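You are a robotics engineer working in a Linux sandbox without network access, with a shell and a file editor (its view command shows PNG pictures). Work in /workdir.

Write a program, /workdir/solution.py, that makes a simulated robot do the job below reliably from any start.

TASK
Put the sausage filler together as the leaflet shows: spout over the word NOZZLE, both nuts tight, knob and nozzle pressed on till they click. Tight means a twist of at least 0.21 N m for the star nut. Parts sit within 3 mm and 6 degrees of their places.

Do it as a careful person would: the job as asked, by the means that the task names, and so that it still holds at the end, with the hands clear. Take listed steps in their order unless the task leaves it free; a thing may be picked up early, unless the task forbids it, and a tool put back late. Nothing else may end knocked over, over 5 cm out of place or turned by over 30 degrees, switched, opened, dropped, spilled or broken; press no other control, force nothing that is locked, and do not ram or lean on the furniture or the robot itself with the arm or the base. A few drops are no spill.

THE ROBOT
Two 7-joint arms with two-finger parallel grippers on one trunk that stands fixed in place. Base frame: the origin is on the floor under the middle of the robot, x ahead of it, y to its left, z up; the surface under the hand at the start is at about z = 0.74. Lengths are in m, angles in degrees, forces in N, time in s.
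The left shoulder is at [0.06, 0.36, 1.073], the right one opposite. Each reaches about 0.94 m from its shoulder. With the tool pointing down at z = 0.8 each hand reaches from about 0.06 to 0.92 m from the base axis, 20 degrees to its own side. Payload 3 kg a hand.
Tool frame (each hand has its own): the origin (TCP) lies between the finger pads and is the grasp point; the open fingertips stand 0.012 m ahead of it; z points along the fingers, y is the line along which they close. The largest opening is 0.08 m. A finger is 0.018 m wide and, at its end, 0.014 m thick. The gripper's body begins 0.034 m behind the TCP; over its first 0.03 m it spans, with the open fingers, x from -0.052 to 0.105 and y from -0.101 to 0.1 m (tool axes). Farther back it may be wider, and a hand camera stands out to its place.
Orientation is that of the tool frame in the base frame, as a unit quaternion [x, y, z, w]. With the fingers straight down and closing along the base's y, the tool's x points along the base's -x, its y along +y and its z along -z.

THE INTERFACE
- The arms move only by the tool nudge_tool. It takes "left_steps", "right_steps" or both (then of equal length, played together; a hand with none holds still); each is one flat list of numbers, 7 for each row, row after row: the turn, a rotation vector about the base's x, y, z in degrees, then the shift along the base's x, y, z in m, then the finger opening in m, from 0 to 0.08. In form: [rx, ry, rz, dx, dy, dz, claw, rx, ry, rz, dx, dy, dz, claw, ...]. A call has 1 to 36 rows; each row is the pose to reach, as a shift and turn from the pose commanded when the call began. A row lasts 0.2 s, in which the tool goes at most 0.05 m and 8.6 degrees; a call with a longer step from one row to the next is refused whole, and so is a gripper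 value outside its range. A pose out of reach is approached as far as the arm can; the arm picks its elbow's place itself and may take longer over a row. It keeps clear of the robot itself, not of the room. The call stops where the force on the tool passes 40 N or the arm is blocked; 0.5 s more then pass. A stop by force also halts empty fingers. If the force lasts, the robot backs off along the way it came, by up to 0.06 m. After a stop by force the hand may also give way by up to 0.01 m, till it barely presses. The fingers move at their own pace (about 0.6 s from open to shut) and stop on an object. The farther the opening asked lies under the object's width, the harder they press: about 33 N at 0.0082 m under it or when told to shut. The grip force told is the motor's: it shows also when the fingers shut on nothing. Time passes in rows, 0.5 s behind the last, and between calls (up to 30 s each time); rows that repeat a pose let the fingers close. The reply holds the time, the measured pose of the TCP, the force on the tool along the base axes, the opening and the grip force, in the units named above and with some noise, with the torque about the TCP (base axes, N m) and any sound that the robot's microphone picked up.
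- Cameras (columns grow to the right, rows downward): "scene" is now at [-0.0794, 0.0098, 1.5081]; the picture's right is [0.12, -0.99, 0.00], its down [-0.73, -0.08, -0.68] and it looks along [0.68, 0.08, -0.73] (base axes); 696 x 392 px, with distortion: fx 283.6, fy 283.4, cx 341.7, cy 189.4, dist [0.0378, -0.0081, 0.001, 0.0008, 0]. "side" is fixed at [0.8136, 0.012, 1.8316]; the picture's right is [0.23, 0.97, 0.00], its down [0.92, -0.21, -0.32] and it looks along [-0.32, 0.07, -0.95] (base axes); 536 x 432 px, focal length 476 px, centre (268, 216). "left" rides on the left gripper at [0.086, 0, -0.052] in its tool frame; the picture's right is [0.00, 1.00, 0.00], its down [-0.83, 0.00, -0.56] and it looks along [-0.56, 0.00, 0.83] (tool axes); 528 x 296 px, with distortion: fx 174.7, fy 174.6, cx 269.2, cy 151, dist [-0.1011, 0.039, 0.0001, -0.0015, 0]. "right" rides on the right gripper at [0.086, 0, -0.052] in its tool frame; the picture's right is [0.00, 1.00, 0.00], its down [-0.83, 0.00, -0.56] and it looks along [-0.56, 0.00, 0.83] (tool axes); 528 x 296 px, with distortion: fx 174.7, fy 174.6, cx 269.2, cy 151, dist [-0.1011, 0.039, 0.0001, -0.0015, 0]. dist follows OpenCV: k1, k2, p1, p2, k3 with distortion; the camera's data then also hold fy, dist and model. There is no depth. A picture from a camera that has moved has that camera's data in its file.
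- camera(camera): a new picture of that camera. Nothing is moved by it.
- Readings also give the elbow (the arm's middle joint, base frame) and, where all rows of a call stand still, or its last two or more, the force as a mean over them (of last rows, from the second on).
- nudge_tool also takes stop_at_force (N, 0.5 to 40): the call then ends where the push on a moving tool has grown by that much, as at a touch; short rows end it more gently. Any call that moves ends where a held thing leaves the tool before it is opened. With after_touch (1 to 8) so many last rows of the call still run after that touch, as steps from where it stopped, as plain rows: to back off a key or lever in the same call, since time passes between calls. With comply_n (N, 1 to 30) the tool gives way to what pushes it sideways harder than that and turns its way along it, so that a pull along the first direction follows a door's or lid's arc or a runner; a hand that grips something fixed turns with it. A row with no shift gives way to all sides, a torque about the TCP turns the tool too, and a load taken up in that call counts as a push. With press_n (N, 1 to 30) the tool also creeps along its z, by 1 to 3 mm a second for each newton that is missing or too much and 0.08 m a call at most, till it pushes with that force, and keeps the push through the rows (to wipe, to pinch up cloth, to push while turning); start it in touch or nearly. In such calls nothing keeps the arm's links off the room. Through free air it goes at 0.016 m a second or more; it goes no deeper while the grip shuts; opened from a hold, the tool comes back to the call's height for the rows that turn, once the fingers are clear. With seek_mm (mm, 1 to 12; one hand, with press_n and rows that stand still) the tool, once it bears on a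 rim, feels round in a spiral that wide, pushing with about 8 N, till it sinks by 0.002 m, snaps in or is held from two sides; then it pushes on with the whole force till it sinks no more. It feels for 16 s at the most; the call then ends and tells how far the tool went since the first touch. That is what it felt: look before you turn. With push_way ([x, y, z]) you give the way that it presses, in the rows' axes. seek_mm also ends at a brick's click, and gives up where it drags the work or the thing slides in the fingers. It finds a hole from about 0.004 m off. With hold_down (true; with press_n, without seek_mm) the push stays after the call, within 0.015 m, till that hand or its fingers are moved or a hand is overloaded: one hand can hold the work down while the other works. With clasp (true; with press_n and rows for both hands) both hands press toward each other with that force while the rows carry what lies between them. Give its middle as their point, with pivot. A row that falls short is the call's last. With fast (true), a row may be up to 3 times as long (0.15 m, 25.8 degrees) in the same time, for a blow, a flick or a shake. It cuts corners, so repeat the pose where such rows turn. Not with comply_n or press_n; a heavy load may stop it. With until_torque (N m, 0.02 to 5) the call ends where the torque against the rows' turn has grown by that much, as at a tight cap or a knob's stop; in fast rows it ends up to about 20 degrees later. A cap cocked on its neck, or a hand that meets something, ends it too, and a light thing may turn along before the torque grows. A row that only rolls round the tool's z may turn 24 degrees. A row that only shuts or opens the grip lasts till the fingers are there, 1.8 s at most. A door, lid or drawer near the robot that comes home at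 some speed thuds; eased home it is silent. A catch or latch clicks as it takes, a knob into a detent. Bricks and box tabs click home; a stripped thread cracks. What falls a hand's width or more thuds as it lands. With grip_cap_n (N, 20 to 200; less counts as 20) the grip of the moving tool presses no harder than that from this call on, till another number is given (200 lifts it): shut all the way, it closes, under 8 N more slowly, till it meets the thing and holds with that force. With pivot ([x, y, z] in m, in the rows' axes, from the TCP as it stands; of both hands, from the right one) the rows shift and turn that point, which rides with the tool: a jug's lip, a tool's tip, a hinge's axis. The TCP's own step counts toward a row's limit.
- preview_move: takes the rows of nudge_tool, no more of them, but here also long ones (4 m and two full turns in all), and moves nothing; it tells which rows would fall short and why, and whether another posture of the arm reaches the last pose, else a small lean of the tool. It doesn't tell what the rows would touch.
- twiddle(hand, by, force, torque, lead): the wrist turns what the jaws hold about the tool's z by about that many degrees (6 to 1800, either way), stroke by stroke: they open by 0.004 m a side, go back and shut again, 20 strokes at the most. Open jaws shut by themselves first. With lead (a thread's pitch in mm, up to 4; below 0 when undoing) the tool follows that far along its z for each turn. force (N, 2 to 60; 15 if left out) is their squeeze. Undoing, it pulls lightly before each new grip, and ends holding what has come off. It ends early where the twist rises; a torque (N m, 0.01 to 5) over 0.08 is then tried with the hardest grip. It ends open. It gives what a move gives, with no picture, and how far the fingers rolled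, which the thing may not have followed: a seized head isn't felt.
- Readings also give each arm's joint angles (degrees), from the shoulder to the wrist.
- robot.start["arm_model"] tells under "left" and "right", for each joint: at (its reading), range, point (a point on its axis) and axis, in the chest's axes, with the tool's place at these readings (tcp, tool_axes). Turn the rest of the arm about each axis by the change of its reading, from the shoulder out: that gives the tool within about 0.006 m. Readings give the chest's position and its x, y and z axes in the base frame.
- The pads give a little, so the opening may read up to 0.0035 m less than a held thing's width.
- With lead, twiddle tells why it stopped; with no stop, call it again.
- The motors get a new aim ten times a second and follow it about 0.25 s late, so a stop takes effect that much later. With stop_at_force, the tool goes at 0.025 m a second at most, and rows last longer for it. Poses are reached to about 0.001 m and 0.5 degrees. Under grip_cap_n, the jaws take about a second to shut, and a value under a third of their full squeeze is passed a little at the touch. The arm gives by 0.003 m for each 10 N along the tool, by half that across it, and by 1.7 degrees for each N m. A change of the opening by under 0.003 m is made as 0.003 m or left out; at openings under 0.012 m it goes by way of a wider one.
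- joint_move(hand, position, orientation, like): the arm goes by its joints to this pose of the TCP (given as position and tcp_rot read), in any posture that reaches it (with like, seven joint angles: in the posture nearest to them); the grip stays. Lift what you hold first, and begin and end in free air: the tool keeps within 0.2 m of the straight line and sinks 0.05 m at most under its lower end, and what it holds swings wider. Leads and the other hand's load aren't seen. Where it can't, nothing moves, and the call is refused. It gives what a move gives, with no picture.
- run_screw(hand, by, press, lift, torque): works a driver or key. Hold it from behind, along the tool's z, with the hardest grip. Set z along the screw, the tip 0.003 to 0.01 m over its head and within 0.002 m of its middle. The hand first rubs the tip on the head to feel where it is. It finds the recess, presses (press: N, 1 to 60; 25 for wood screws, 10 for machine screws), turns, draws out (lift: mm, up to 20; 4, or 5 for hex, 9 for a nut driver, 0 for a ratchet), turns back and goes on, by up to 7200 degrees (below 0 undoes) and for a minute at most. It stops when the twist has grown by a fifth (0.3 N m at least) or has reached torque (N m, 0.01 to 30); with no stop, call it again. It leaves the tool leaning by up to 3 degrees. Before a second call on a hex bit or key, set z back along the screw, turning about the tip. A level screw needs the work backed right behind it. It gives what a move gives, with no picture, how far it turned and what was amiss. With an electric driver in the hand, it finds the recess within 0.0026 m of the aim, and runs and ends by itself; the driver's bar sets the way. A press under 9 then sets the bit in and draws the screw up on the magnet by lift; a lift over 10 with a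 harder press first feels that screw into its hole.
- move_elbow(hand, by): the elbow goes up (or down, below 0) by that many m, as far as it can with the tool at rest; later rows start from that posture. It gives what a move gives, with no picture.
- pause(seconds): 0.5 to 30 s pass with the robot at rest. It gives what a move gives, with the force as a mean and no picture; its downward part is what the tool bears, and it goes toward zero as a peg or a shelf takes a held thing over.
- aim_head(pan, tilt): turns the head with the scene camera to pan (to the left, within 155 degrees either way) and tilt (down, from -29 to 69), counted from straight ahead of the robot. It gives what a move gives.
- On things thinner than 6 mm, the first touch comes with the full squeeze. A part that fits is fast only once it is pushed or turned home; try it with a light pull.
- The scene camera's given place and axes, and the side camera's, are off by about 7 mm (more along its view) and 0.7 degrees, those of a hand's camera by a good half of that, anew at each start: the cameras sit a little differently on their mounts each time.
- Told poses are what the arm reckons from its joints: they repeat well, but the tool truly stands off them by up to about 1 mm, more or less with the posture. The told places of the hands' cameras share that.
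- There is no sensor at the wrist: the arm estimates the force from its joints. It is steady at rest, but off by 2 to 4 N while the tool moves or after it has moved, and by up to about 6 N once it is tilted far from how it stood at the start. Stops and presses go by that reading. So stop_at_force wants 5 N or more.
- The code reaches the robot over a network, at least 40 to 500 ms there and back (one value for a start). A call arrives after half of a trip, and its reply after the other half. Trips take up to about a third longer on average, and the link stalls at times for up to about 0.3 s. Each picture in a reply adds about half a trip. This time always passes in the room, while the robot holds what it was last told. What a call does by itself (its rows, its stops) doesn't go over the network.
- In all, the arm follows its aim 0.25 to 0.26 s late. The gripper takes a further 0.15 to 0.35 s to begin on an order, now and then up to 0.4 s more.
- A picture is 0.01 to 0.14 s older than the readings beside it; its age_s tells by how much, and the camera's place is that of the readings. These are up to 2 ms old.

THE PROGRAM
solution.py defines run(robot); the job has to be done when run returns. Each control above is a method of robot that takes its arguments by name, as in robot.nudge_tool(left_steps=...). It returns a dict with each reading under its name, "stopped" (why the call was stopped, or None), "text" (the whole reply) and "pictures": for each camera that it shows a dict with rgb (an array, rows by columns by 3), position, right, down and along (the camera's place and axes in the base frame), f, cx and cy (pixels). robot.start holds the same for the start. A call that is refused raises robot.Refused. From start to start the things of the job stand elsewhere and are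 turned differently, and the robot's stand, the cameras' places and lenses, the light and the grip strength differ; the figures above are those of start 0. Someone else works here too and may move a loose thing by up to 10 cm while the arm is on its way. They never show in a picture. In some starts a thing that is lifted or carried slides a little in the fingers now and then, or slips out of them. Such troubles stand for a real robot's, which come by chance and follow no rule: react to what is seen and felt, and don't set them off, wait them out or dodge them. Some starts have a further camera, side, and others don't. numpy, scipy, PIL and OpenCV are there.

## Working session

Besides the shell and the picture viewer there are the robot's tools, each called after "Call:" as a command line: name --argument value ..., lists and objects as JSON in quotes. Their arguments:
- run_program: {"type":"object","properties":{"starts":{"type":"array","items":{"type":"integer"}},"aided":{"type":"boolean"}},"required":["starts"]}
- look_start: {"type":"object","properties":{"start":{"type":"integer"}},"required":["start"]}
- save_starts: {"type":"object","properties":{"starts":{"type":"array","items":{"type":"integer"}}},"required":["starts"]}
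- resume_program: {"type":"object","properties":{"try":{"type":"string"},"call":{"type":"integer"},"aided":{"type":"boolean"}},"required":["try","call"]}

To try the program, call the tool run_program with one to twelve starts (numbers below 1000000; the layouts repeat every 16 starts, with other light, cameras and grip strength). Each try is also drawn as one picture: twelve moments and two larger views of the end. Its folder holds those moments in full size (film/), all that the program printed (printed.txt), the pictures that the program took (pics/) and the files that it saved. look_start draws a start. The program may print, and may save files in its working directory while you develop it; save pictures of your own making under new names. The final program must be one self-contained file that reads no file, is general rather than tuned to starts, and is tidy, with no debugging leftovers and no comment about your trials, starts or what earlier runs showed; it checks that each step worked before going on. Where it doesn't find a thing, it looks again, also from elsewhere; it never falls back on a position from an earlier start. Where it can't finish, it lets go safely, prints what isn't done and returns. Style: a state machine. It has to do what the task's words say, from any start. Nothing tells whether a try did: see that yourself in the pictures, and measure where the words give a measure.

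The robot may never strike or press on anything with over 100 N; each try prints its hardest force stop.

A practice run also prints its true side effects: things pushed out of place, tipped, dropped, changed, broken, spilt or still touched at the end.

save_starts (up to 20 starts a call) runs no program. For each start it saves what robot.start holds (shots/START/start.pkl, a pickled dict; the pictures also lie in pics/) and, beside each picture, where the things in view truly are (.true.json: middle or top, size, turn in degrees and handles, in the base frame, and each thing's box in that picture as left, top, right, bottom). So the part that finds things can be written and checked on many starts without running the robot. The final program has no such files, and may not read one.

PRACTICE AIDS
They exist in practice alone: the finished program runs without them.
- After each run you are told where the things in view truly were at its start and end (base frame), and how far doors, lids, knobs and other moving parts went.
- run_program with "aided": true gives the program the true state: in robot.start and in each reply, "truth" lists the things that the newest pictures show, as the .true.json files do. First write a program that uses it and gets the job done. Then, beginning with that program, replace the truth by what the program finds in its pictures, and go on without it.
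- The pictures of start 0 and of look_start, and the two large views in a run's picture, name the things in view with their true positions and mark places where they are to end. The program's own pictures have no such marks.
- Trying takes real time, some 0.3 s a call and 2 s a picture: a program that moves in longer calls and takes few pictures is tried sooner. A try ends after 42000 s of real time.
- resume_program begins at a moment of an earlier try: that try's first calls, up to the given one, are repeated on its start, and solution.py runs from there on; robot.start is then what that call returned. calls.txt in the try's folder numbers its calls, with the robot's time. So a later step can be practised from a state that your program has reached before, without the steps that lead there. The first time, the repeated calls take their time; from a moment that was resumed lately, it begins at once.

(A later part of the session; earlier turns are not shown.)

```bash
cd /workdir && cat src/35_find.py src/40_arm.py
```

```text
# ---------------------------------------------------------------- finding things

SURE = 0.32


def likeness(kind, tones):
    looks = LOOKS[kind]
    return 1 / (1 + np.sum(((tones - looks.tone) / looks.spread) ** 2, -1) / 3) ** 2


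def colour_match(kind, place, views, others, unseen):
    """From 0 to 1: how well the part's visible faces have its colour; `unseen` where none is visible."""
    shape, matches = SHAPES[kind], []
    points, normals = apply(place, shape.painted[:, :3]), shape.painted[:, 3:] @ place[:3, :3].T
    for view in views:
        facing = points[np.sum(normals * unit(view.eye - points), 1) > 0.3]
        facing = facing[::len(facing) // 80 + 1]
        facing = facing[view.sees(facing, [*others, (shape, place)])]
        if len(facing) > 5:
            matches.append(likeness(kind, view.tones(facing)).mean())
    return float(np.mean(matches)) if matches else unseen


def merit(kind, place, views, others, unseen=0.0):
    """How well the part at this place explains the views, by its edges and its colour."""
    return agreement(SHAPES[kind], place, views, others) * math.sqrt(colour_match(kind, place, views, others, unseen))


def nearest(views, point, count):
    showing = [view for view in views if view.sees(point[None])[0] and view.shows(view.project(point[None]), 12)[0]]
    return sorted(showing, key=lambda view: np.linalg.norm(view.eye - point))[:count]


class Mosaic:
    """Views laid together on level planes: what lies at a plane's height shows sharp in it."""
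    CELL, LAYER = 2.5 * MM, 6 * MM

    def __init__(self, views, low, high):
        self.views, self.low, self.planes = views, np.array(low[:2]), {}
        self.grid = np.dstack(np.meshgrid(*(np.arange(low[k], high[k], self.CELL) for k in (0, 1)), indexing="ij"))

    def plane(self, height):
        """The median tones at this height, and the mean edges as (cos, sin) of twice their normal's heading."""
        key = round(height / self.LAYER)
        if key not in self.planes:
            stack = np.full((len(self.views), *self.grid.shape[:2], 3), np.nan, np.float32)
            edges, count = np.zeros(self.grid.shape, np.float32), np.zeros(self.grid.shape[:2], np.float32)
            for layer, view in zip(stack, self.views):
                window = tuple(slice(*np.maximum((view.eye[k] + np.array([-0.42, 0.42]) - self.low[k]) / self.CELL, 0)
                                     .astype(int)) for k in (0, 1))
                if self.grid[window].size == 0:
                    continue
                points = np.insert(self.grid[window], 2, key * self.LAYER, 2)
                seen = (sample(view.clear, view.project(points)) > 0.99) & (unit(view.eye - points)[..., 2] > 0.6)
                seen = cv2.erode(np.uint8(seen), np.ones((3, 3))) > 0
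                tones = view.tones(points)
                gx, gy = (cv2.Sobel(tones, cv2.CV_32F, dx, 1 - dx) * np.float32([1, 2, 2]) / 8 for dx in (0, 1))
                field = np.dstack([np.sum(gx * gx - gy * gy, 2), np.sum(2 * gx * gy, 2)])
                strength = np.linalg.norm(field, axis=2, keepdims=True) ** 0.5 + 1e-6
                edges[window] += field / strength / (strength + EDGE) * seen[..., None]
                count[window] += seen
                layer[window][seen] = tones[seen]
            stack.sort(0)
            middle = [np.take_along_axis(stack, (k // 2)[None, ..., None].astype(int), 0)[0] for k in (count - 1, count)]
            edges = cv2.GaussianBlur(edges / (count[..., None] + 0.5), (0, 0), 0.8)
            self.planes[key] = np.nan_to_num(np.mean(middle, 0), nan=9.0), edges
        return self.planes[key]

    def cells(self, points):
        """The points as OpenCV's (column, row)."""
        return np.round((points[:, :2] - self.low) / self.CELL).astype(np.int32)[:, ::-1]

    def covered(self, others):
        taken = np.zeros(self.grid.shape[:2], np.uint8)
        for shape, place in others:
            cv2.fillConvexPoly(taken, cv2.convexHull(self.cells(apply(place, shape.cloud))), 1)
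        return taken > 0

    def response(self, kind, place):
        """For each cell, how well the part's outline and colour from above match with its origin moved there."""
        shape = SHAPES[kind]
        points, tangents, _ = shape.contour(apply(inverse(place), apply(place, shape.middle) + EZ), 160)
        points, tangents = apply(place, points), tangents @ place[:3, :3].T
        height = np.percentile(points[:, 2], 60)
        keep = (np.abs(points[:, 2] - height) < 12 * MM) & (np.abs(tangents[:, 2]) < 0.8)
        half = int(np.abs(apply(place, shape.cloud)[:, :2]).max() / self.CELL) + 2
        outline, face = np.zeros((2 * half + 1, 2 * half + 1, 2), np.float32), np.zeros((2 * half + 1,) * 2, np.float32)
        twice = 2 * np.arctan2(tangents[keep, 1], tangents[keep, 0])
        np.add.at(outline, tuple(np.round(points[keep, :2] / self.CELL).astype(int).T + half),
                  -np.c_[np.cos(twice), np.sin(twice)] / keep.sum())
        skin = np.round(apply(place, shape.painted[:, :3])[:, 1::-1] / self.CELL).astype(np.int32) + half
        cv2.fillConvexPoly(face, cv2.convexHull(skin), 1)
        tones, edges = self.plane(height)
        along = sum(cv2.filter2D(edges[..., k], -1, outline[..., k], borderType=cv2.BORDER_CONSTANT) for k in (0, 1))
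        return along * np.sqrt(np.maximum(cv2.filter2D(np.float32(likeness(kind, tones)), -1, face / face.sum()), 0))


def candidates(kind, mosaic, scene, others, tilt, count):
    """The likeliest places of a part that rests at this tilt."""
    on_board = scene.within_board(np.insert(mosaic.grid, 2, 0, 2))
    floors = [(scene.board_top, on_board > -12 * MM), (scene.table_top, on_board < 8 * MM)]
    if f"{kind} rests" in SHAPES:
        floors.append((scene.board_top + SHAPES[f"{kind} rests"].high[2], on_board > 0))
    period = PERIOD.get(kind, 1.0) % 360 + 1e-3 if tilt in (0, 180) else 360.0
    step = float(np.clip(0.45 / SHAPES[kind].radius, 7.5, 30))
    free = ~mosaic.covered(others)
    best, which, places = np.zeros(free.shape, np.float32), np.zeros(free.shape, int), []
    for height, possible in floors:
        for yaw in np.linspace(0, period, max(round(period / step), 1), endpoint=False):
            places.append(resting(kind, tilt, yaw, (0, 0, height)))
            score = mosaic.response(kind, places[-1]) * (possible & free)
            which[score > best] = len(places) - 1
            best = np.maximum(best, score)
    peaks = np.argwhere((best >= cv2.dilate(best, np.ones((9, 9)))) & (best > 0.03))
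    peaks = sorted(map(tuple, peaks), key=lambda cell: -best[cell])[:count]
    return [shifted(places[which[cell]], np.r_[mosaic.grid[cell], 0]) for cell in peaks]


def spout_turn(place, views, others):
    """By how much the head has to be turned about its axis for its spout to lie on the spout's gleam."""
    skin = SHAPES["spout"].skin[SHAPES["spout"].skin[:, 0] < -40 * MM]

    def gleam(degrees):
        head = spun(place, degrees)
        points, normals = apply(head, skin[:, :3]), skin[:, 3:] @ head[:3, :3].T
        total, count = 0.0, 15 * len(views)
        for view in views:
            ray = unit(points - view.eye)
            shown = points[(np.sum(normals * ray, 1) < -0.1) & view.sees(points, others)
                           & in_sight(points + ray * 0.09, view.eye, [(SHAPES["bowl"], head)])]
            strength = view.edge(*view.normals(shown, head[:3, 0]))
            total, count = total + np.sum(strength / (strength + EDGE)), count + len(shown)
        return total / count

    return max(range(-180, 180, 4), key=gleam)


def settle(kind, guess, views, others):
    """The part's place near the guess and its merit. It is taken as upright unless a tilt fits clearly better."""
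    shape = SHAPES[kind]
    views = nearest(views, apply(guess, shape.middle), 5)
    if kind == "head":
        guess = fit(shape, guess, views, leeway(4 * MM, 4), others, (4, 3, 2), 120)
        guess = spun(guess, spout_turn(guess, views, others))
    loose = fit(shape, guess, views, leeway(4 * MM, 12), others, most=120)
    score = merit(kind, loose, views, others)
    if angle(loose[:3, 2], EZ) < 12:
        upright = turned(loose, swing(loose[:3, 2], EZ), apply(loose, shape.middle))
        upright = fit(shape, upright, views, leeway(3 * MM, [0.05, 0.05, 8]), others, (2, 1.5, 1.2), 120)
        upright_score = merit(kind, upright, views, others)
        if upright_score > 0.93 * score:
            return upright, upright_score
    return loose, score


def either_way_up(part, place, views, scene):
    """The place, or one the other way up that shows better. From afar, a small part that has tumbled looks alike both ways."""
    kind, others = part.kind, scene.others(part)
    if kind not in WAIST or not part.tumbled or abs(place[2, 2]) < 0.85:
        return place
    ways = [(place, 1.1 * merit(kind, place, views, others))]
    ways += [settle(kind, place @ pose(EZ * height, turn(EX, 180)), views, others) for height in (part.shape.high[2], 2 * WAIST[kind] * MM)]
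    return max(ways, key=lambda way: way[1] * scene.footing(kind, way[0]))[0]


def toppled(kind, near, views, scene, others):
    """The likeliest places of a small part that lies toppled at about this point."""
    within = scene.within_board(near)
    floors = [scene.board_top] * bool(within > -12 * MM) + [scene.table_top] * bool(within < 12 * MM)
    guesses = [resting(kind, tilt, yaw, (*near[:2], floor)) for floor in floors for tilt in LOOKS[kind].rests[1:]
               for yaw in range(0, 72 if tilt == 180 else 360, 20)]
    return search(SHAPES[kind], guesses, nearest(views, near, 4), lattice((10 * MM, 2 * MM), (10 * MM, 2 * MM), (0, 1)),
                  others, 60)[:5]


def relief(scene, part, corner, cells, cell):
    """A height map of what a falling part may come to rest on, from this corner."""
    heights = np.full((cells, cells), scene.table_top, np.float32)
    for thing in scene.fixtures[1:] + scene.fitted + scene.loose:
        if thing is not part and thing.pose is not None:
            skin = thing.shape.skin[:, :3]
            points = apply(thing.pose, skin[skin[:, 2] < 0.02] if thing.kind in ("stand", "plunger") else skin)
            index = np.round((points[:, :2] - corner) / cell).astype(int)
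            inside = np.all((index >= 0) & (index < cells), 1)
            np.maximum.at(heights, tuple(index[inside].T), points[inside, 2])
    return cv2.morphologyEx(heights, cv2.MORPH_CLOSE, np.ones((3, 3)))


def perched(part, near, views, scene):
    """The likeliest places of a part that has fallen onto other things about this point."""
    kind, shape, cell, reach = part.kind, part.shape, 2 * MM, 36
    margin = int(shape.radius / cell) + 2
    heights = relief(scene, part, near[:2] - (reach + margin) * cell, 2 * (reach + margin) + 1, cell)
    tilts = {max(rest + lean, 0) for rest in LOOKS[kind].rests for lean in (-20, 0, 10, 20, 30) if rest + lean <= 180}
    spins = range(0, 180, 15) if kind == "bar" else range(0, 360, 45) if kind == "head" else [0]
    ranked = []
    for tilt, spin in itertools.product(tilts, spins):
        for yaw in np.linspace(0, 360, math.ceil(math.sin(math.radians(tilt)) * shape.radius / 0.0015 + 0.1), endpoint=False):
            place = spun(resting(kind, tilt, yaw, (*near[:2], 0)), spin)
            place = shifted(place, (near - apply(place, shape.middle)) * (1, 1, 0))
            body = apply(place, shape.cloud[::len(shape.cloud) // 150 + 1])
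            corners = np.round((body[:, :2] - near[:2]) / cell).astype(int) + margin
            drop = np.max([heights[i:i + 2 * reach + 1, k:k + 2 * reach + 1] - z for (i, k), z in zip(corners, body[:, 2])], 0)
            shifts = np.c_[lattice((reach * cell, cell), (reach * cell, cell)), drop.ravel()]
            shifts = shifts[shifts[:, 2] > scene.board_top + 3 * MM]
            if len(shifts):
                ranked.append(best_shift(kind, place, shifts, views))
    return [place for _, place in sorted(ranked, key=lambda found: -found[0])[:8]]


def best_shift(kind, place, shifts, views):
    """The score and the place of the shift at which the part's colour and outline show best."""
    shape = SHAPES[kind]
    skin = apply(place, shape.painted[::len(shape.painted) // 12 + 1, :3])
    colour = np.mean([likeness(kind, view.tones(skin + shifts[:, None])).mean(1) for view in views], 0)
    likely = np.argsort(-colour)[:500]
    middle = np.median(shifts[likely], 0)
    outlines = [(view, outline_in(view, shape, shifted(place, middle), (), 50)) for view in views]
    votes = sum(edge_votes(view, points, normal, shifts[likely] - middle) for view, (points, _, normal, _) in outlines if len(points))
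    score = votes * np.sqrt(colour[likely]) / (sum(len(outline[0]) for _, outline in outlines) + 5)
    return score.max(), shifted(place, shifts[likely[score.argmax()]])


def find(kind, mosaic, scene, others):
    """The best place of one such part in the mosaic and its merit."""
    first, *rests = LOOKS[kind].rests

    def settled(guesses):
        return sorted((settle(kind, guess, mosaic.views, others) for guess in guesses), key=lambda found: -found[1])

    found = settled(candidates(kind, mosaic, scene, others, first, 4))
    if rests and not (found and found[0][1] > SURE):
        if SHAPES[kind].radius < 0.04:
            for place, _ in found[:3]:
                found += settled(toppled(kind, apply(place, SHAPES[kind].middle), mosaic.views, scene, others))
        else:
            for tilt in rests:
                found += settled(candidates(kind, mosaic, scene, others, tilt, 3))
    return max(found, key=lambda found: found[1], default=(None, 0.0))


# ---------------------------------------------------------------- arms

DOWN = np.diag([-1.0, 1.0, -1.0])
OPEN = 0.08
UPPER_ARM, FOREARM = 0.3266, 0.3928
# Where the left hand waits, and the middle of its arm's links then; mirrored for the right.
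PARKED = np.array([0.62, 0.58, 1.07])
PARKED_LINKS = np.vstack([np.linspace([0.06, 0.36, 1.07], [0.19, 0.4, 1.37], 8), np.linspace([0.19, 0.4, 1.37], [0.6, 0.57, 1.28], 10)])


def attitude(yaw=0.0, tilt=0.0):
    """The tool's axes. At yaw 0 the camera is on the robot's side; a tilt of 34 makes it look straight down."""
    return turn(EZ, yaw) @ turn(EY, tilt) @ DOWN


def looking_at(target, rotation, distance):
    return pose(target - rotation @ apply(CAMERA, EZ * distance), rotation)


class Arm:
    """One arm with its gripper and camera. Its readings come from the rig's latest reply."""

    def __init__(self, rig, side):
        self.rig, self.side = rig, side
        self.sign = 1 if side == "left" else -1
        self.claw = OPEN
        self.mount, self.grey = np.zeros(7), np.zeros(3)
        self.offset = np.zeros(3)
        chest = pose(rig.readings["chest position"], np.array(rig.readings["chest axes"]).T)
        self.shoulder = apply(chest, rig.readings["arm_model"][side]["point"][0])
        # A camera may be told to stand farther along its view than its usual place.
        usual = self.pose @ CAMERA
        ahead = (rig.readings["pictures"][side]["position"][2] - usual[2, 3]) / usual[2, 2]
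        self.ahead = ahead if abs(ahead) > 0.8 * MM else 0.0

    def reading(self, name):
        return self.rig.readings[f"{self.side}_{name}"]

    @property
    def pose(self):
        return pose(self.position, Rotation.from_quat(self.reading("tcp_rot")).as_matrix())

    @property
    def position(self):
        return self.reading("position") + self.offset

    @property
    def opening(self):
        return self.reading("width")

    @property
    def joints(self):
        return self.reading("joint angles")

    @property
    def force(self):
        return np.array(self.reading("contact_force"), float)

    def split(self, tool):
        """A pose's attitude as a lean from the vertical and a yaw, the yaw within the wrist's range."""
        lean = swing(-EZ, tool[:3, 2])
        middle = heading(tool[:3, 3] - self.shoulder) - 45.0 * self.sign
        return rotvec(lean), middle + wrap(heading(lean.T @ tool[:3, 1]) - 90 - middle)

    def wrist(self, tool):
        """With the elbow up: the wrist's frame (the tool's, x toward the forearm) and the forearm's (z toward the elbow)."""
        knuckle = centre = apply(tool, [0, 0, -0.21])
        for _ in range(3):
            span, way = np.linalg.norm(centre - self.shoulder), unit(centre - self.shoulder)
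            along = (UPPER_ARM ** 2 - FOREARM ** 2 + span ** 2) / (2 * span)
            elbow = self.shoulder + way * along + unit(EZ - way * way[2]) * math.sqrt(max(UPPER_ARM ** 2 - along ** 2, 0))
            across = unit(np.cross(tool[:3, 2], elbow - knuckle))
            centre = knuckle + 0.088 * np.cross(across, tool[:3, 2])
        return (pose(tool[:3, 3], frame_of(across, tool[:3, 2])),
                pose(centre, frame_of(-across * self.sign, unit(elbow - centre))))

    def slack(self, tool):
        """How far the pose lies within the arm's reach and clear of the waiting arm, in m; a joint's degree counts as a mm."""
        wrist, forearm = self.wrist(tool)
        reach, elbow = forearm[:3, 3] - self.shoulder, apply(forearm, EZ * FOREARM) - self.shoulder
        span, bearing = np.linalg.norm(reach), heading(reach)
        roll = -heading(wrist[:3, :3].T @ tool[:3, 0])
        yaw = self.split(tool)[1] - heading(tool[:3, 3] - self.shoulder)
        spare = min(160 - abs(wrap(roll + 45 * self.sign)), 160 - abs(yaw + 45 * self.sign),
                    145 - angle(wrist[:3, 1], level(bearing + 90)))
        apart = np.linalg.norm(PARKED_LINKS * (1, -self.sign, 1) - apply(tool, [0, 0, -0.21]), axis=1).min()
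        return min(UPPER_ARM + FOREARM - 0.015 - span, span - 0.2, spare * MM, elbow @ level(bearing) + 0.25, apart - 0.2)

    def within_reach(self, tool):
        """The pose, drawn toward the middle of the arm's range as far as it has to be."""
        inward = unit((self.shoulder + 0.45 * EX - tool[:3, 3]) * (1, 1, 0))
        tools = [shifted(tool, inward * by) for by in np.arange(0, 0.2, 0.01)]
        return next((near for near in tools if self.slack(near) > 0.025), tools[-1])

    def awkwardness(self, tool):
        """A cost for rolling the wrist and the forearm far from their middles and for reaching over to the other arm's side."""
        bearing = heading(tool[:3, 3] - self.shoulder)
        roll, twist = self.split(tool)[1] - bearing + 25 * self.sign, angle(self.wrist(tool)[0][:3, 1], level(bearing + 90))
        return (roll / 110) ** 2 + (twist / 90) ** 2 + max(0.05 - self.sign * tool[1, 3], 0) * 5

    def boxes(self, tool, opening):
        """The fingers, the hand, the wrist and the forearm at this pose."""
        half = opening / 2 / MM
        fingers = [box(x0, x1, side * (half + y0), side * (half + y1), z0, z1)
                   for x0, x1, y0, y1, z0, z1 in FINGER_BOXES for side in (1, -1)]
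        wrist, forearm = self.wrist(tool)
        return placed(tool, fingers + HAND_BOXES) + placed(wrist, WRIST_BOXES) + placed(forearm, FOREARM_BOXES)

    def line(self, start, end, step=0.04, spin=7.5):
        """Poses from start to end, at most one row's way apart. The wrist turns the way that its stops allow."""
        (lean0, yaw0), (lean1, yaw1), now = self.split(start), self.split(end), self.split(self.pose)[1]
        if abs(wrap(yaw0 - now)) < 30:
            rolled = heading(self.position - self.shoulder) + self.sign * self.joints[6]
            yaw0 = rolled + wrap(yaw0 - rolled)
        if abs(wrap(yaw1 - yaw0)) < 30:
            yaw1 = yaw0 + wrap(yaw1 - yaw0)
        sweep = math.hypot(math.degrees(np.linalg.norm(lean1 - lean0)), yaw1 - yaw0) * 1.1
        count = max(1, math.ceil(np.linalg.norm(end[:3, 3] - start[:3, 3]) / step), math.ceil(sweep / spin))
        return [pose(start[:3, 3] + (end[:3, 3] - start[:3, 3]) * s,
                     Rotation.from_rotvec(lean0 + (lean1 - lean0) * s).as_matrix() @ attitude(yaw0 + (yaw1 - yaw0) * s))
                for s in np.arange(1, count + 1) / count]

    def at(self, target, within):
        return np.linalg.norm(self.position - target[:3, 3]) < within and turn_between(self.pose, target) < 4

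    def rows(self, poses):
        here = self.pose
        return {f"{self.side}_steps": [float(v) for t in poses for v in (
            *np.degrees(rotvec(t[:3, :3] @ here[:3, :3].T)), *(t[:3, 3] - here[:3, 3]), self.claw)]}

    def stretch(self, poses):
        """As many of the first poses as one call can take."""
        here = self.pose
        return poses[:([turn_between(here, t) > 150 for t in poses[:36]] + [True]).index(True, 1)]

    def play(self, poses, **options):
        """Runs through the poses, as far as the arm follows them; tells why it stopped, or None."""
        while True:
            first = self.stretch(poses)
            stopped = self.rig.call("nudge_tool", **self.rows(first), **options)["stopped"]
            if stopped or len(first) == len(poses) or not self.at(first[-1], 8 * MM):
                return stopped
            poses = self.line(self.pose, poses[len(first)]) + poses[len(first) + 1:]

    def path(self, targets, step=0.04, spin=7.5):
        """Rows through the targets, with a halt at each so that no corner is cut."""
        poses = [self.pose]
        for target in targets:
            poses += self.line(poses[-1], target, step, spin) + [target]
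        return poses[1:]

    def move(self, *targets, claw=None, step=0.04, spin=7.5, **options):
        self.claw = self.claw if claw is None else float(np.clip(claw, 0, OPEN))
        return self.play(self.path(targets, step, spin), **options)

    def jams(self, targets):
        """Whether a joint would come to its end on setting out through the targets."""
        return "at its end" in self.rig.call("preview_move", **self.rows(self.stretch(self.path(targets))))["text"]

    def grip(self, claw, **options):
        self.claw = float(np.clip(claw, 0, OPEN))
        self.play([self.pose] * 3, **options)

    def push(self, force, way, seconds=3.0, **options):
        """Presses along the way with this force."""
        return self.play([self.pose] * round(seconds / 0.2), press_n=float(force), push_way=[float(v) for v in way], **options)

    def relax(self, way):
        """Takes back the push that a press along the way has left."""
        give = 0.25 * MM * (1 + (way @ self.pose[:3, 2]) ** 2)
        self.move(shifted(self.pose, -way * give * max(-self.force @ way - 1, 0)), step=4 * MM)

    @property
    def wound(self):
        """Whether the shoulder and the upper arm have turned far against each other."""
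        return abs(self.joints[0]) > 75 or abs(self.joints[2]) > 60

    @property
    def twisted(self):
        """Whether the hand leans so far aside that its wrist might flip over on the straight way to another lean."""
        return abs(self.joints[4]) > 60 and self.joints[5] < 35 and angle(self.pose[:3, 2], -EZ) > 15

    def swing(self, target):
        """Goes by the joints, through free air, into a posture in which they all have room to turn."""
        bearing = heading(target[:3, 3] - self.shoulder)
        like = [-self.sign * bearing - 10, 20, 10, 95, 0, 65, self.sign * (self.split(target)[1] - bearing)]
        return self.rig.call("joint_move", hand=self.side, position=(target[:3, 3] - self.offset).tolist(),
                             orientation=Rotation.from_matrix(target[:3, :3]).as_quat().tolist(),
                             like=[float(degrees) for degrees in like])["stopped"]

    def look(self):
        picture = self.rig.call("camera", camera=self.side)["pictures"][self.side]
        position = picture["position"] - self.ahead * np.array(picture["along"])
        view = View({**picture, "position": position}, self.mount, self.opening, self.grey)
        self.offset = view.tool[:3, 3] - self.reading("position")
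        return view


class Rig:
    """The robot's interface, with the latest readings and sounds."""

    def __init__(self, robot):
        self.robot = robot
        self.readings = dict(robot.start)
        self.clicks = self.slips = 0
        self.left, self.right = Arm(self, "left"), Arm(self, "right")
        self.arms = (self.left, self.right)

    def call(self, tool, **arguments):
        reply = getattr(self.robot, tool)(**arguments)
        self.readings.update(reply)
        self.clicks += any(line.startswith("heard") and ("snap" in line or "click" in line) for line in reply["text"].split("\n"))
        self.slips += "left the tool" in reply["text"]
        return reply
```

```bash
cd /workdir && cat src/45_plan.py
```

```text
# ---------------------------------------------------------------- steps and grips

# A part's seat on its base. Along its way in, counted back from the seat: where it is clear of everything,
# where it enters and where the hand lets go; and the push (N) that seats it.
Step = namedtuple("Step", "name kind base seat clear mouth short push")
STEPS = [
    Step("outlet head", "head", "stand", at_mm(0, 0, 16), 12 * MM, 4 * MM, 0, 8),
    Step("sealing ring", "ring", "head", at_mm(0, 0, 33.5), 14 * MM, 14 * MM, 12.5 * MM, 0),
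    Step("barrel", "barrel", "head", at_mm(0, 0, 38.5), 9 * MM, 9 * MM, 0, 14),
    Step("plunger", "plunger", "barrel", at_mm(0, 0, 0), 105 * MM, 105 * MM, 0, 28),
    Step("cross bar", "bar", "stand", at_mm(0, 0, 159.5), 62 * MM, 29 * MM, 0, 0),
    Step("guide bush", "bush", "plunger", at_mm(0, 0, 107), 60 * MM, 60 * MM, 0, 22),
    Step("right star nut", "nut", "stand", at_mm(0, -ROD_Y, 171.5), 17 * MM, 17 * MM, 7.3 * MM, 0),
    Step("left star nut", "nut", "stand", at_mm(0, ROD_Y, 171.5), 17 * MM, 17 * MM, 7.3 * MM, 0),
    Step("knob", "knob", "plunger", at_mm(0, 0, 154.3), 13 * MM, 13 * MM, 0, 28),
    Step("nozzle", "nozzle", "head", at_mm(-40, 0, 18.5, turn(EY, -90)), 16 * MM, 16 * MM, 0, 28),
]

# In mm: the height on the part's axis that the pads take, how far the TCP stays behind it,
# how far it lies aside along the closing line, and the part's width there.
Grip = namedtuple("Grip", "height back aside width")
GRIPS = {"head": Grip(43, 5, 32.5, 5), "ring": Grip(5, 9.5, 26.5, 7), "barrel": Grip(95, 3, 0, 60),
         "plunger": Grip(158, 2, 0, 10), "bar": Grip(8, 7, 0, 36), "bush": Grip(18, 9, 0, 28), "nut": Grip(15, 8, 0, 31),
         "knob": Grip(20.5, 2, 0, 43), "nozzle": Grip(19.5, 4, 0, 26)}
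RIGHTING_GRIPS = {"head": [Grip(40, 0, 0, 69)], "plunger": [Grip(42, 0, 0, 10)], "bush": [Grip(15, 0, 0, 28)],
                  "nozzle": [GRIPS["nozzle"], Grip(44, 0, 0, 19), Grip(58, 0, 0, 16)]}
HEAD_BY_FOOT = Grip(15, 0, 0, 56)
# In mm: the height on the part at which the fingertips can press it home, and their opening for that.
BEARINGS = {"head": (47, 52), "ring": (5, 25), "barrel": (105, 44), "plunger": (167, 0), "bar": (12, 0), "bush": (20, 14),
            "nut": (22, 0), "knob": (30, 0), "nozzle": (85, 0)}
BAR_OFF_CENTRE = 35.0
PLAY = 19 * MM
HOVER = BESIDE = 0.06
# How high a part is carried where nothing is in its way.
LOW = 0.025
AMPLE = 4 * MM
RUN_UP, LONGEST_SHOVE = 7 * MM, 0.05
# Where a fingertip can bear on the lying nozzle's cone: the height and the radius there.
CONE = 30 * MM, 11 * MM
# Nearer to the robot than this, a hand has little room to lean.
CRAMPED_X = 0.42
NEVER = math.inf

Grasp = namedtuple("Grasp", "pose width cost")
Plan = namedtuple("Plan", "cost arm grasp direct room")
Shove = namedtuple("Shove", "cost arm tool opening shift")


def grasp_of(grip, spin, lean=0.0, along=0.0):
    """A grasp, with the tool's pose in the part's frame."""
    tool = spun(np.eye(4), spin) @ at_mm(along, grip.aside, grip.height, attitude(0, lean)) @ at_mm(0, 0, -grip.back)
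    return Grasp(tool, grip.width * MM, 0.0)


def all_round(kind, grip, step=15):
    """The grip, on either side for a wall, with the spins from which the part can be taken."""
    spins = (90, -90) if kind == "bar" else range(-90, 270, 36 if kind == "nut" else step)
    return itertools.product(dict.fromkeys([grip, grip._replace(aside=-grip.aside)]), spins)


def fitting_grasps(part):
    """The grasps with which the part can go straight into its seat."""
    grip = GRIPS[part.kind]
    if part.kind == "nozzle":
        return [grasp_of(grip, heading(part.pose[2, :3]), lean) for lean in (62, 65, 68)] if part.tilt > 60 else []
    if part.tilt > 25:
        return []
    if part.kind == "bar":
        return [grasp_of(grip, spin, lean, BAR_OFF_CENTRE)._replace(cost=lean / 5) for spin in (90, -90) for lean in (0, 10)]
    return [grasp_of(*way, lean) for lean in ((0, 15, -15) if part.kind == "plunger" else (0,)) for way in all_round(part.kind, grip)]


def plumb_grasps(part):
    """Grasps with the hand about upright for a part that leans on something; the pads will turn it square."""
    grasps, grip = [], GRIPS[part.kind]
    for way, lean in itertools.product(all_round(part.kind, grip, 5), (0, 5, -5)):
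        grasp = grasp_of(*way)
        pads = apply(grasp.pose, EZ * grip.back * MM)
        tool = turned(grasp.pose, swing(-EZ, -part.pose[2, :3]), pads)
        grasps.append(Grasp(turned(tool, turn(tool[:3, 1], lean), pads), grasp.width, 1 + abs(tool[2, 1]) * 10))
    return grasps


def relay_grasps(part):
    """The grasps with which the part can be stood up or laid down elsewhere."""
    grasps, up = plumb_grasps(part) if 3 < part.tilt < 50 else [], part.pose[2, :3]
    if part.tilt < 25:
        grip = GRIPS[part.kind]._replace(height=78, width=14) if part.kind == "nozzle" else GRIPS[part.kind]
        variants = [(0, -25), (0, 0), (0, 25)] if part.kind == "bar" else [(0, 0)] if grip.aside else [(0, 0), (20, 0), (-20, 0)]
        if part.kind in ("nut", "knob"):
            grasps += [grasp_of(*way)._replace(cost=3) for way in all_round(part.kind, grip._replace(back=grip.back + 3.5))]
        return grasps + [grasp_of(*way, *variant) for way in all_round(part.kind, grip) for variant in variants]
    grips = RIGHTING_GRIPS.get(part.kind, [GRIPS[part.kind]])
    if part.tilt > 160:
        grips, spins = ([HEAD_BY_FOOT], (0, 180)) if part.kind == "head" else (grips, range(-90, 270, 36 if part.kind == "nut" else 10))
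        return [grasp_of(grip._replace(back=back), spin, 180 + lean)._replace(cost=back / 2)
                for grip, back, spin, lean in itertools.product(grips, (7, 10, 13), spins, (0, 15, -15, 20, -20, 25, -25, 35, -35))]
    for grip, back, spin, lean in itertools.product(grips, (-2, 2, 5, 8), (0, 180), (-15, 0, 15, 25, 31, 38, 45, 52)):
        grasp = grasp_of(grip._replace(back=back), heading(up) + spin, (lean - part.tilt) if spin else (part.tilt - lean))
        for skew in (0, -20, 20, -35, 35, -45, 45) if part.kind == "nozzle" and lean < 20 else (0,):
            grasps.append(Grasp(turned(grasp.pose, turn(up, skew), EZ * grip.height * MM),
                                grasp.width + abs(skew) * 0.4 * MM, back / 6 + abs(skew) / 10 + (grip.width < 20)))
    return grasps


def held_by(grasp):
    """The part's pose in the tool's frame once the pads have turned it square to them."""
    held = inverse(grasp.pose)
    return turned(held, swing(held[:3, 2], held[:3, 2] * (1, 0, 1)), np.zeros(3))


def aligned(kind, seat, held, rotation):
    """The tool's pose that has the held part at its seat, as near to the rotation as the part's symmetry allows."""
    m = seat[:3, :3].T @ rotation @ held[:3, :3]
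    spin = math.degrees(math.atan2(m[1, 0] - m[0, 1], m[0, 0] + m[1, 1]))
    if kind in ("head", "bar"):
        spin -= wrap(spin, PERIOD[kind])
    return spun(seat, spin) @ inverse(held)


def load_box(part, held):
    return held @ pose(part.shape.middle), (part.shape.high - part.shape.low) / 2


def ridge(heights):
    """The heights of a string drawn taut over these."""
    corners = []
    for k, height in enumerate(heights):
        while len(corners) > 1 and heights[corners[-1]] < np.interp(corners[-1], (corners[-2], k), (heights[corners[-2]], height)):
            corners.pop()
        corners.append(k)
    return np.interp(range(len(heights)), corners, [heights[k] for k in corners])


def terraces(heights):
    """The heights of a way over these that rises as late and sinks as early as it can."""
    return np.minimum(np.maximum.accumulate(heights), np.maximum.accumulate(heights[::-1])[::-1])


class Planner:
    """Chooses arms, grips and ways for handling one part, clear of everything else in the scene."""

    def __init__(self, scene, arms, part=None, busy=()):
        self.scene, self.arms, self.part = scene, arms, part
        rests = [thing for thing in scene.fixtures if part and thing.kind == f"{part.kind} rests" and not part.held
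                 and part.tilt < 3 and flat(thing.middle - part.middle) < 0.01]
        self.cloud = np.vstack([scene.cloud(part, *rests), *(wires(arm.boxes(arm.pose, arm.opening)) for arm in busy)])
        self.known = {}

    def room(self, boxes):
        """How far the boxes stay from the things, and from the board and the table."""
        edges = wires(boxes)
        near = np.all((self.cloud > edges.min(0) - 0.05) & (self.cloud < edges.max(0) + 0.05), 1)
        return min(gap(self.cloud[near], boxes), gap(edges, self.scene.walls)), gap(edges, self.scene.floors)

    def strain(self, arm, tool, opening, lift=HOVER):
        """The cost of coming down to this pose: low with room and reach to spare, NEVER without."""
        key = (arm.side, opening, lift, (np.round(tool, 4) + 0.0).tobytes())
            self.known[key] = NEVER
            slack = min(arm.slack(tool), arm.slack(raised(tool, lift)),
                        arm.slack(raised(tool, self.scene.rods_cleared + 0.02 - tool[2, 3])) + 5 * MM)
            if slack > 0:
                room, floor = self.room(arm.boxes(tool, opening))
                if min(room, floor) > 0.5 * MM:
                    room = min(room, self.room(arm.boxes(raised(tool, 0.03), opening))[0])
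                if min(room, floor) > 0.5 * MM:
                    self.known[key] = (20 * MM / min(room + 2 * MM, 20 * MM) + 3 * MM / min(floor + MM, 4 * MM)
                                       + max(0.04 - slack, 0) / 0.015 + arm.awkwardness(tool))

    def pick_cost(self, arm, grasp):
        if gap(self.part.shape.cloud, placed(grasp.pose, HAND_BOXES)) < 2 * MM:
            return NEVER
        tool = self.part.pose @ grasp.pose
        failures = sum(1 if turn_between(tool, tried) < 20 else 0.3 for hand, tried in self.part.failed if hand is arm)
        return (grasp.cost + angle(tool[:3, 2], -EZ) / 15 + 3 * failures
                + self.strain(arm, tool, min(grasp.width + PLAY, OPEN)))

    def seating(self, arm, step, held):
        """The cost and the tool's pose for bringing the part, held like this, into its seat."""
        if step.kind == "nut" and angle(held[:3, 2], -EZ) > 5:
            return NEVER, None
        seat = self.scene.seat(step)
        seat = shifted(seat, seat[:3, 2] * step.short)
        yaws = [0] if step.kind == "nozzle" else range(0, 360, 15)
        tools = [aligned(step.kind, seat, held, self.scene.stand.pose[:3, :3] @ attitude(yaw)) for yaw in yaws]
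        opening = GRIPS[step.kind].width * MM + PLAY * 0.6
        lift = 0.06 if step.kind == "nozzle" else max(step.clear - step.short + 0.02, self.scene.rods_cleared - seat[2, 3])
        return min(((self.strain(arm, tool, opening, lift), tool) for tool in tools), key=lambda found: found[0])

    def spots(self):
        """Places on the board with free room round them, the best first. The nozzle may have to change hands there."""
        points = apply(self.scene.board, lattice((0.12, 0.02), (0.36, 0.02), (0, 1)))
        room = cKDTree(self.scene.cloud(self.part)[:, :2]).query(points[:, :2])[0]
        needed, per_metre = (min, 0.03) if self.part.kind == "nozzle" else (max, 0.08)
        reach = [needed(arm.slack(pose(point + EZ * 0.1, DOWN)) for arm in self.arms) for point in points]
        worth = (np.minimum(room, 0.08) + np.minimum(self.scene.within_board(points), 0.06) + np.clip(reach, -0.02, 0.03)
                 - per_metre * np.linalg.norm(points - self.part.middle, axis=1) - 0.3 * np.maximum(CRAMPED_X - points[:, 0], 0))
        chosen = []
        for k in np.argsort(-worth):
            if room[k] > self.part.shape.high[0] + 0.015 and all(flat(points[k] - other) > 0.08 for other in chosen):
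                chosen.append(points[k])
        return chosen[:4]

    def put_down(self, arm, held, width, spots):
        """The cost and the tool's pose for setting the held part on the board: upright, else lying toward the robot, else as it is."""
        part, best = self.part, (NEVER, None)
        axis, lying = DOWN @ held[:3, 2], float(np.clip(part.tilt, 60, 95))
        for tilt, extra in [(95, 0)] if part.kind == "nozzle" else [(0, 0), (lying, 12), (180, 25)][:2 + (part.tilt > 160)]:
            wanted = turn(EZ, heading(axis)) @ turn(EY, tilt) @ EZ
            full = angle(axis, wanted)
            for lean, (rank, spot), yaw in itertools.product(
                    sorted({min(full, most) for most in (62, 52, 45, 38, 31, 25)}, reverse=True), enumerate(spots), range(0, 360, 30)):
                if full - lean > (0.1 if part.shape.high[2] > 0.1 else 16):
                    continue
                rotation = turn(EZ, yaw) @ (turn(np.cross(axis, wanted), lean) @ DOWN if lean > 0.1 else DOWN)
                cost = extra + (full - lean) / 4 + lean / 20 + rank / 2 + (angle(rotation @ held[:3, 2], -EX) / 15 if tilt else 0)
                if cost + 1.7 < best[0]:
                    points = apply(pose(rotation=rotation) @ held, part.shape.cloud)
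                    tool = pose(spot - np.r_[(points.min(0) + points.max(0))[:2] / 2, points[:, 2].min()], rotation)
                    if self.room([load_box(part, tool @ held)])[0] > 8 * MM:
                        cost += self.strain(arm, tool, min(width + PLAY, OPEN))
                        best = min(best, (cost, tool), key=lambda found: found[0])
        return best

    def untipped(self, arm, tool, held):
        """A pose that has the held part low over its new place, still lying as it was taken up; None if there is none."""
        yaw = wrap(heading(tool[:3, 1]) - heading(arm.pose[:3, 1]))
        for share in (1, 0.5, 0) if self.part.tilt - angle((tool @ held)[:3, 2], EZ) > 30 else ():
            before = pose(tool[:3, 3], turn(EZ, yaw * share) @ arm.pose[:3, :3])
            before = raised(before, self.scene.board_top + LOW - apply(before @ held, self.part.shape.cloud)[:, 2].min())
            if min(*self.room(arm.boxes(before, arm.opening) + [load_box(self.part, before @ held)]), arm.slack(before)) > 0.01:
                return before
        return None

    def plan(self, step, direct):
        """The cheapest way to take the part up, either to fit it or to set it down better; None where there is none."""
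        best, onward = None, {}
        spots = [] if direct else self.spots()
        grasps = fitting_grasps(self.part) if direct else relay_grasps(self.part)
        picks = [(self.pick_cost(arm, grasp), arm, grasp) for arm in self.arms for grasp in grasps]
        for cost, arm, grasp in sorted(picks, key=lambda pick: pick[0]):
            if cost + 2 >= (best.cost if best else NEVER):
                break
            held = held_by(grasp)
            key = (arm.side, *np.round(held[:3, 2:] if self.part.kind in WAIST else held, 4).flat, grasp.width)
            if key not in onward:
                onward[key] = (self.seating(arm, step, held) if direct else self.put_down(arm, held, grasp.width, spots))[0]
            if cost + onward[key] < (best.cost if best else NEVER):
                room = self.room(arm.boxes(self.part.pose @ grasp.pose, min(grasp.width + PLAY, OPEN)))[0]
                best = Plan(cost + onward[key], arm, grasp, direct, room)
        return best

    def pushers(self):
        """Ways to push the lying nozzle along: with the shut fingers behind an end, or with one open finger on its cone."""
        part, ways = self.part, []
        floor, axis = apply(part.pose, part.shape.cloud)[:, 2].min(), heading(part.pose[:3, 2])
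        for side, skew, lean in itertools.product((90, -90), range(-20, 21, 10), range(-30, 31, 5)):
            cost, rotation, along = abs(skew) / 12 + abs(lean) / 10, attitude(axis + side + skew, lean), level(axis + skew)
            for end, sign in ((0, 1), (part.shape.high[2], -1)):
                tips = np.r_[apply(part.pose, EZ * end)[:2], floor + (3.5 + abs(lean) / 7) * MM] - sign * along * (0.015 + RUN_UP)
                ways.append((cost, pose(tips, rotation) @ pose(-EZ * FINGERTIP), 0.0, sign * level(axis)))
            for opening, roll in itertools.product((0.045, OPEN), (0, 10)):
                centre = apply(part.pose, EZ * CONE[0])
                tool = pose(centre - along * opening / 2, rotation) @ pose(-EZ * (FINGERTIP + CONE[1]))
                ways.append((cost + 3 + roll / 10, turned(tool, turn(np.cross(along, EZ), roll), centre), opening, -level(axis)))
        return [Shove(cost + self.strain(arm, tool, opening), arm, tool, opening, way)
                for arm in self.arms for cost, tool, opening, way in ways]

    def shove(self):
        """The cheapest push that takes the nozzle from a tight place toward one where it can be gripped, or None."""
        part, best = self.part, Shove(NEVER, None, None, None, None)
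        body, things = apply(part.pose, part.shape.cloud), cKDTree(self.cloud)
        grasps = [grasp_of(GRIPS[part.kind], heading(part.pose[2, :3]) + spin, sign * (part.tilt - lean))
                  for spin, sign in ((0, 1), (180, -1)) for lean in (0, 38)]

        def free(shift):
            points = body + shift
            return min(gap(points, self.scene.walls), things.query(points)[0].min(), gap(points + EZ * 6 * MM, self.scene.floors))

        least = min(free(np.zeros(3)), 3 * MM) - 2 * MM
        for push, aside in itertools.product(sorted(self.pushers(), key=lambda push: push.cost)[:100], range(-30, 31, 5)):
            way = turn(EZ, aside) @ push.shift
            for length in np.arange(0.02, 0.3, 0.02):
                cost = push.cost + abs(aside) / 6 + length / 0.04
                if (cost >= best.cost or free(way * length) < least
                        or self.strain(push.arm, shifted(push.tool, way * length), push.opening) == NEVER):
                    break
                if any(self.strain(arm, shifted(part.pose, way * (length - 0.015)) @ grasp.pose, grasp.width + PLAY) < 6
                       for arm in self.arms for grasp in grasps):
                    best = push._replace(cost=cost, shift=way * (min(length, LONGEST_SHOVE) + RUN_UP))
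        return best if best.arm else None

    def bearing(self, step):
        """The arm, its pose and its opening for pressing the part home with the fingertips."""
        height, opening = BEARINGS[step.kind]
        place = self.part.pose
        if step.kind == "nozzle":
            tools = [pose(apply(place, EZ * (height + 9) * MM), attitude(heading(place[:3, 2]) + yaw)) for yaw in (0, 180)]
        else:
            aside = BAR_OFF_CENTRE * (step.kind == "bar")
            tools = [place @ at_mm(0, side * aside, height + FINGERTIP / MM, attitude(yaw))
                     for side in (1, -1) if side * aside * place[2, 1] > -1 for yaw in range(0, 360, 15)]
        cost, arm, tool = min(((self.strain(arm, tool, opening * MM), arm, tool) for arm in self.arms for tool in tools),
                              key=lambda found: found[0])
        return (arm, tool, opening * MM) if cost < NEVER else None

    def viewpoints(self, points, others, count):
        """An arm and up to so many poses from which it sees the points past the others, from different sides."""
        found, chosen, centre = [], [], points.mean(0)
        lowest = self.scene.unknown_top() + FINGERTIP + 0.015
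        for arm, distance, tilt, yaw in itertools.product(self.arms, (0.2, 0.26, 0.33), (5, 30), range(0, 360, 30)):
            tool = looking_at(centre, attitude(yaw, tilt), distance)
            if arm.slack(tool) > 0.015 and tool[2, 3] > lowest:
                share = in_sight(points, apply(tool, CAMERA[:3, 3]), others).mean()
                found += [(distance * 20 + arm.awkwardness(tool) - 5 * share, arm, tool)] * bool(share > 0.1)
        for _, arm, tool in sorted(found, key=lambda view: view[0]):
            ray = apply(tool, CAMERA[:3, 3]) - centre
            if len(chosen) < count and all(hand is arm and angle(ray, other) > 25 for hand, _, other in chosen):
                if min(self.room(arm.boxes(tool, OPEN))) > 0.03 and self.route(arm, tool):
                    chosen.append((arm, tool, ray))
        return [(arm, tool) for arm, tool, _ in chosen]

    def lookout(self, arm, over, held):
        """The lowest lane by which the loaded hand can come across to over the seat: its start, and where to stop and look."""
        def free(tool):
            boxes = arm.boxes(tool, arm.opening) + placed(tool, [load_box(self.part, held)])
            return arm.slack(tool) > 5 * MM and self.room(boxes)[0] > 8 * MM

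        highest = max(self.scene.rods_cleared - (over @ held)[2, 3], 0)
        ways = [sign * unit(axis * (1, 1, 0)) for axis in (over[:3, 1], self.scene.stand.pose[:3, 0]) for sign in (1, -1)]
        ways = sorted((way for way in ways if abs(way @ over[:3, 1]) > 0.6), key=lambda way: way @ (over[:3, 3] - arm.position))
        for rise in [*np.arange(0, highest, 0.015), highest]:
            above = raised(over, rise)
            for length, way in itertools.product((2, 1) if rise < highest else (1,), ways):
                start = shifted(above, way * length * BESIDE)
                if all(map(free, [start, *arm.line(start, above, 0.016)])):
                    return start, shifted(above, way * BESIDE)
        return above, above

    def route(self, arm, goal, load=()):
        """Waypoints to the goal: up, across as low as there is room, and down. None where there is no such way."""
        start = arm.pose
        stops = [start] + arm.line(start, goal, 0.03, 12)
        low, least = min(start[2, 3], goal[2, 3]), min(arm.slack(start), 0) - 6 * MM
        if flat(goal[:3, 3] - start[:3, 3]) > 0.06:
            sag = max([FINGERTIP, *(start[2, 3] - wires(placed(start, load))[:, 2] if load else [])])
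            low = (self.scene.unknown_top() if load else self.scene.loose_top()) + sag + 0.015

        def height_for(stop):
            best = (6 * MM, None)
            for height in np.arange(low, 1.25, 0.015):
                tool = raised(stop, height - stop[2, 3])
                if arm.slack(tool) > least:
                    room = min(self.room(arm.boxes(tool, max(arm.claw, arm.opening)) + placed(tool, load)))
                    best = max(best, (room, height), key=lambda found: found[0])
                    if room > 0.02:
                        break
            return best[1]

        needs = [height_for(stop) for stop in stops]
        if None in needs:
            return None
        needs = [max(needs[max(k - 1, 0):k + 2]) for k in range(len(needs))]
        needs[0], needs[-1] = max(needs[0], start[2, 3]), max(needs[-1], goal[2, 3])
        heights = terraces(needs) if load else ridge(needs)
        tools = [raised(stop, height - stop[2, 3]) for stop, height in zip(stops, heights)]
        corners = itertools.compress(tools, [True, *(np.abs(np.diff(heights, 2)) > 0.01 * MM), True])
        return [*corners, goal] if min(map(arm.slack, tools)) > least - 6 * MM else None
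```

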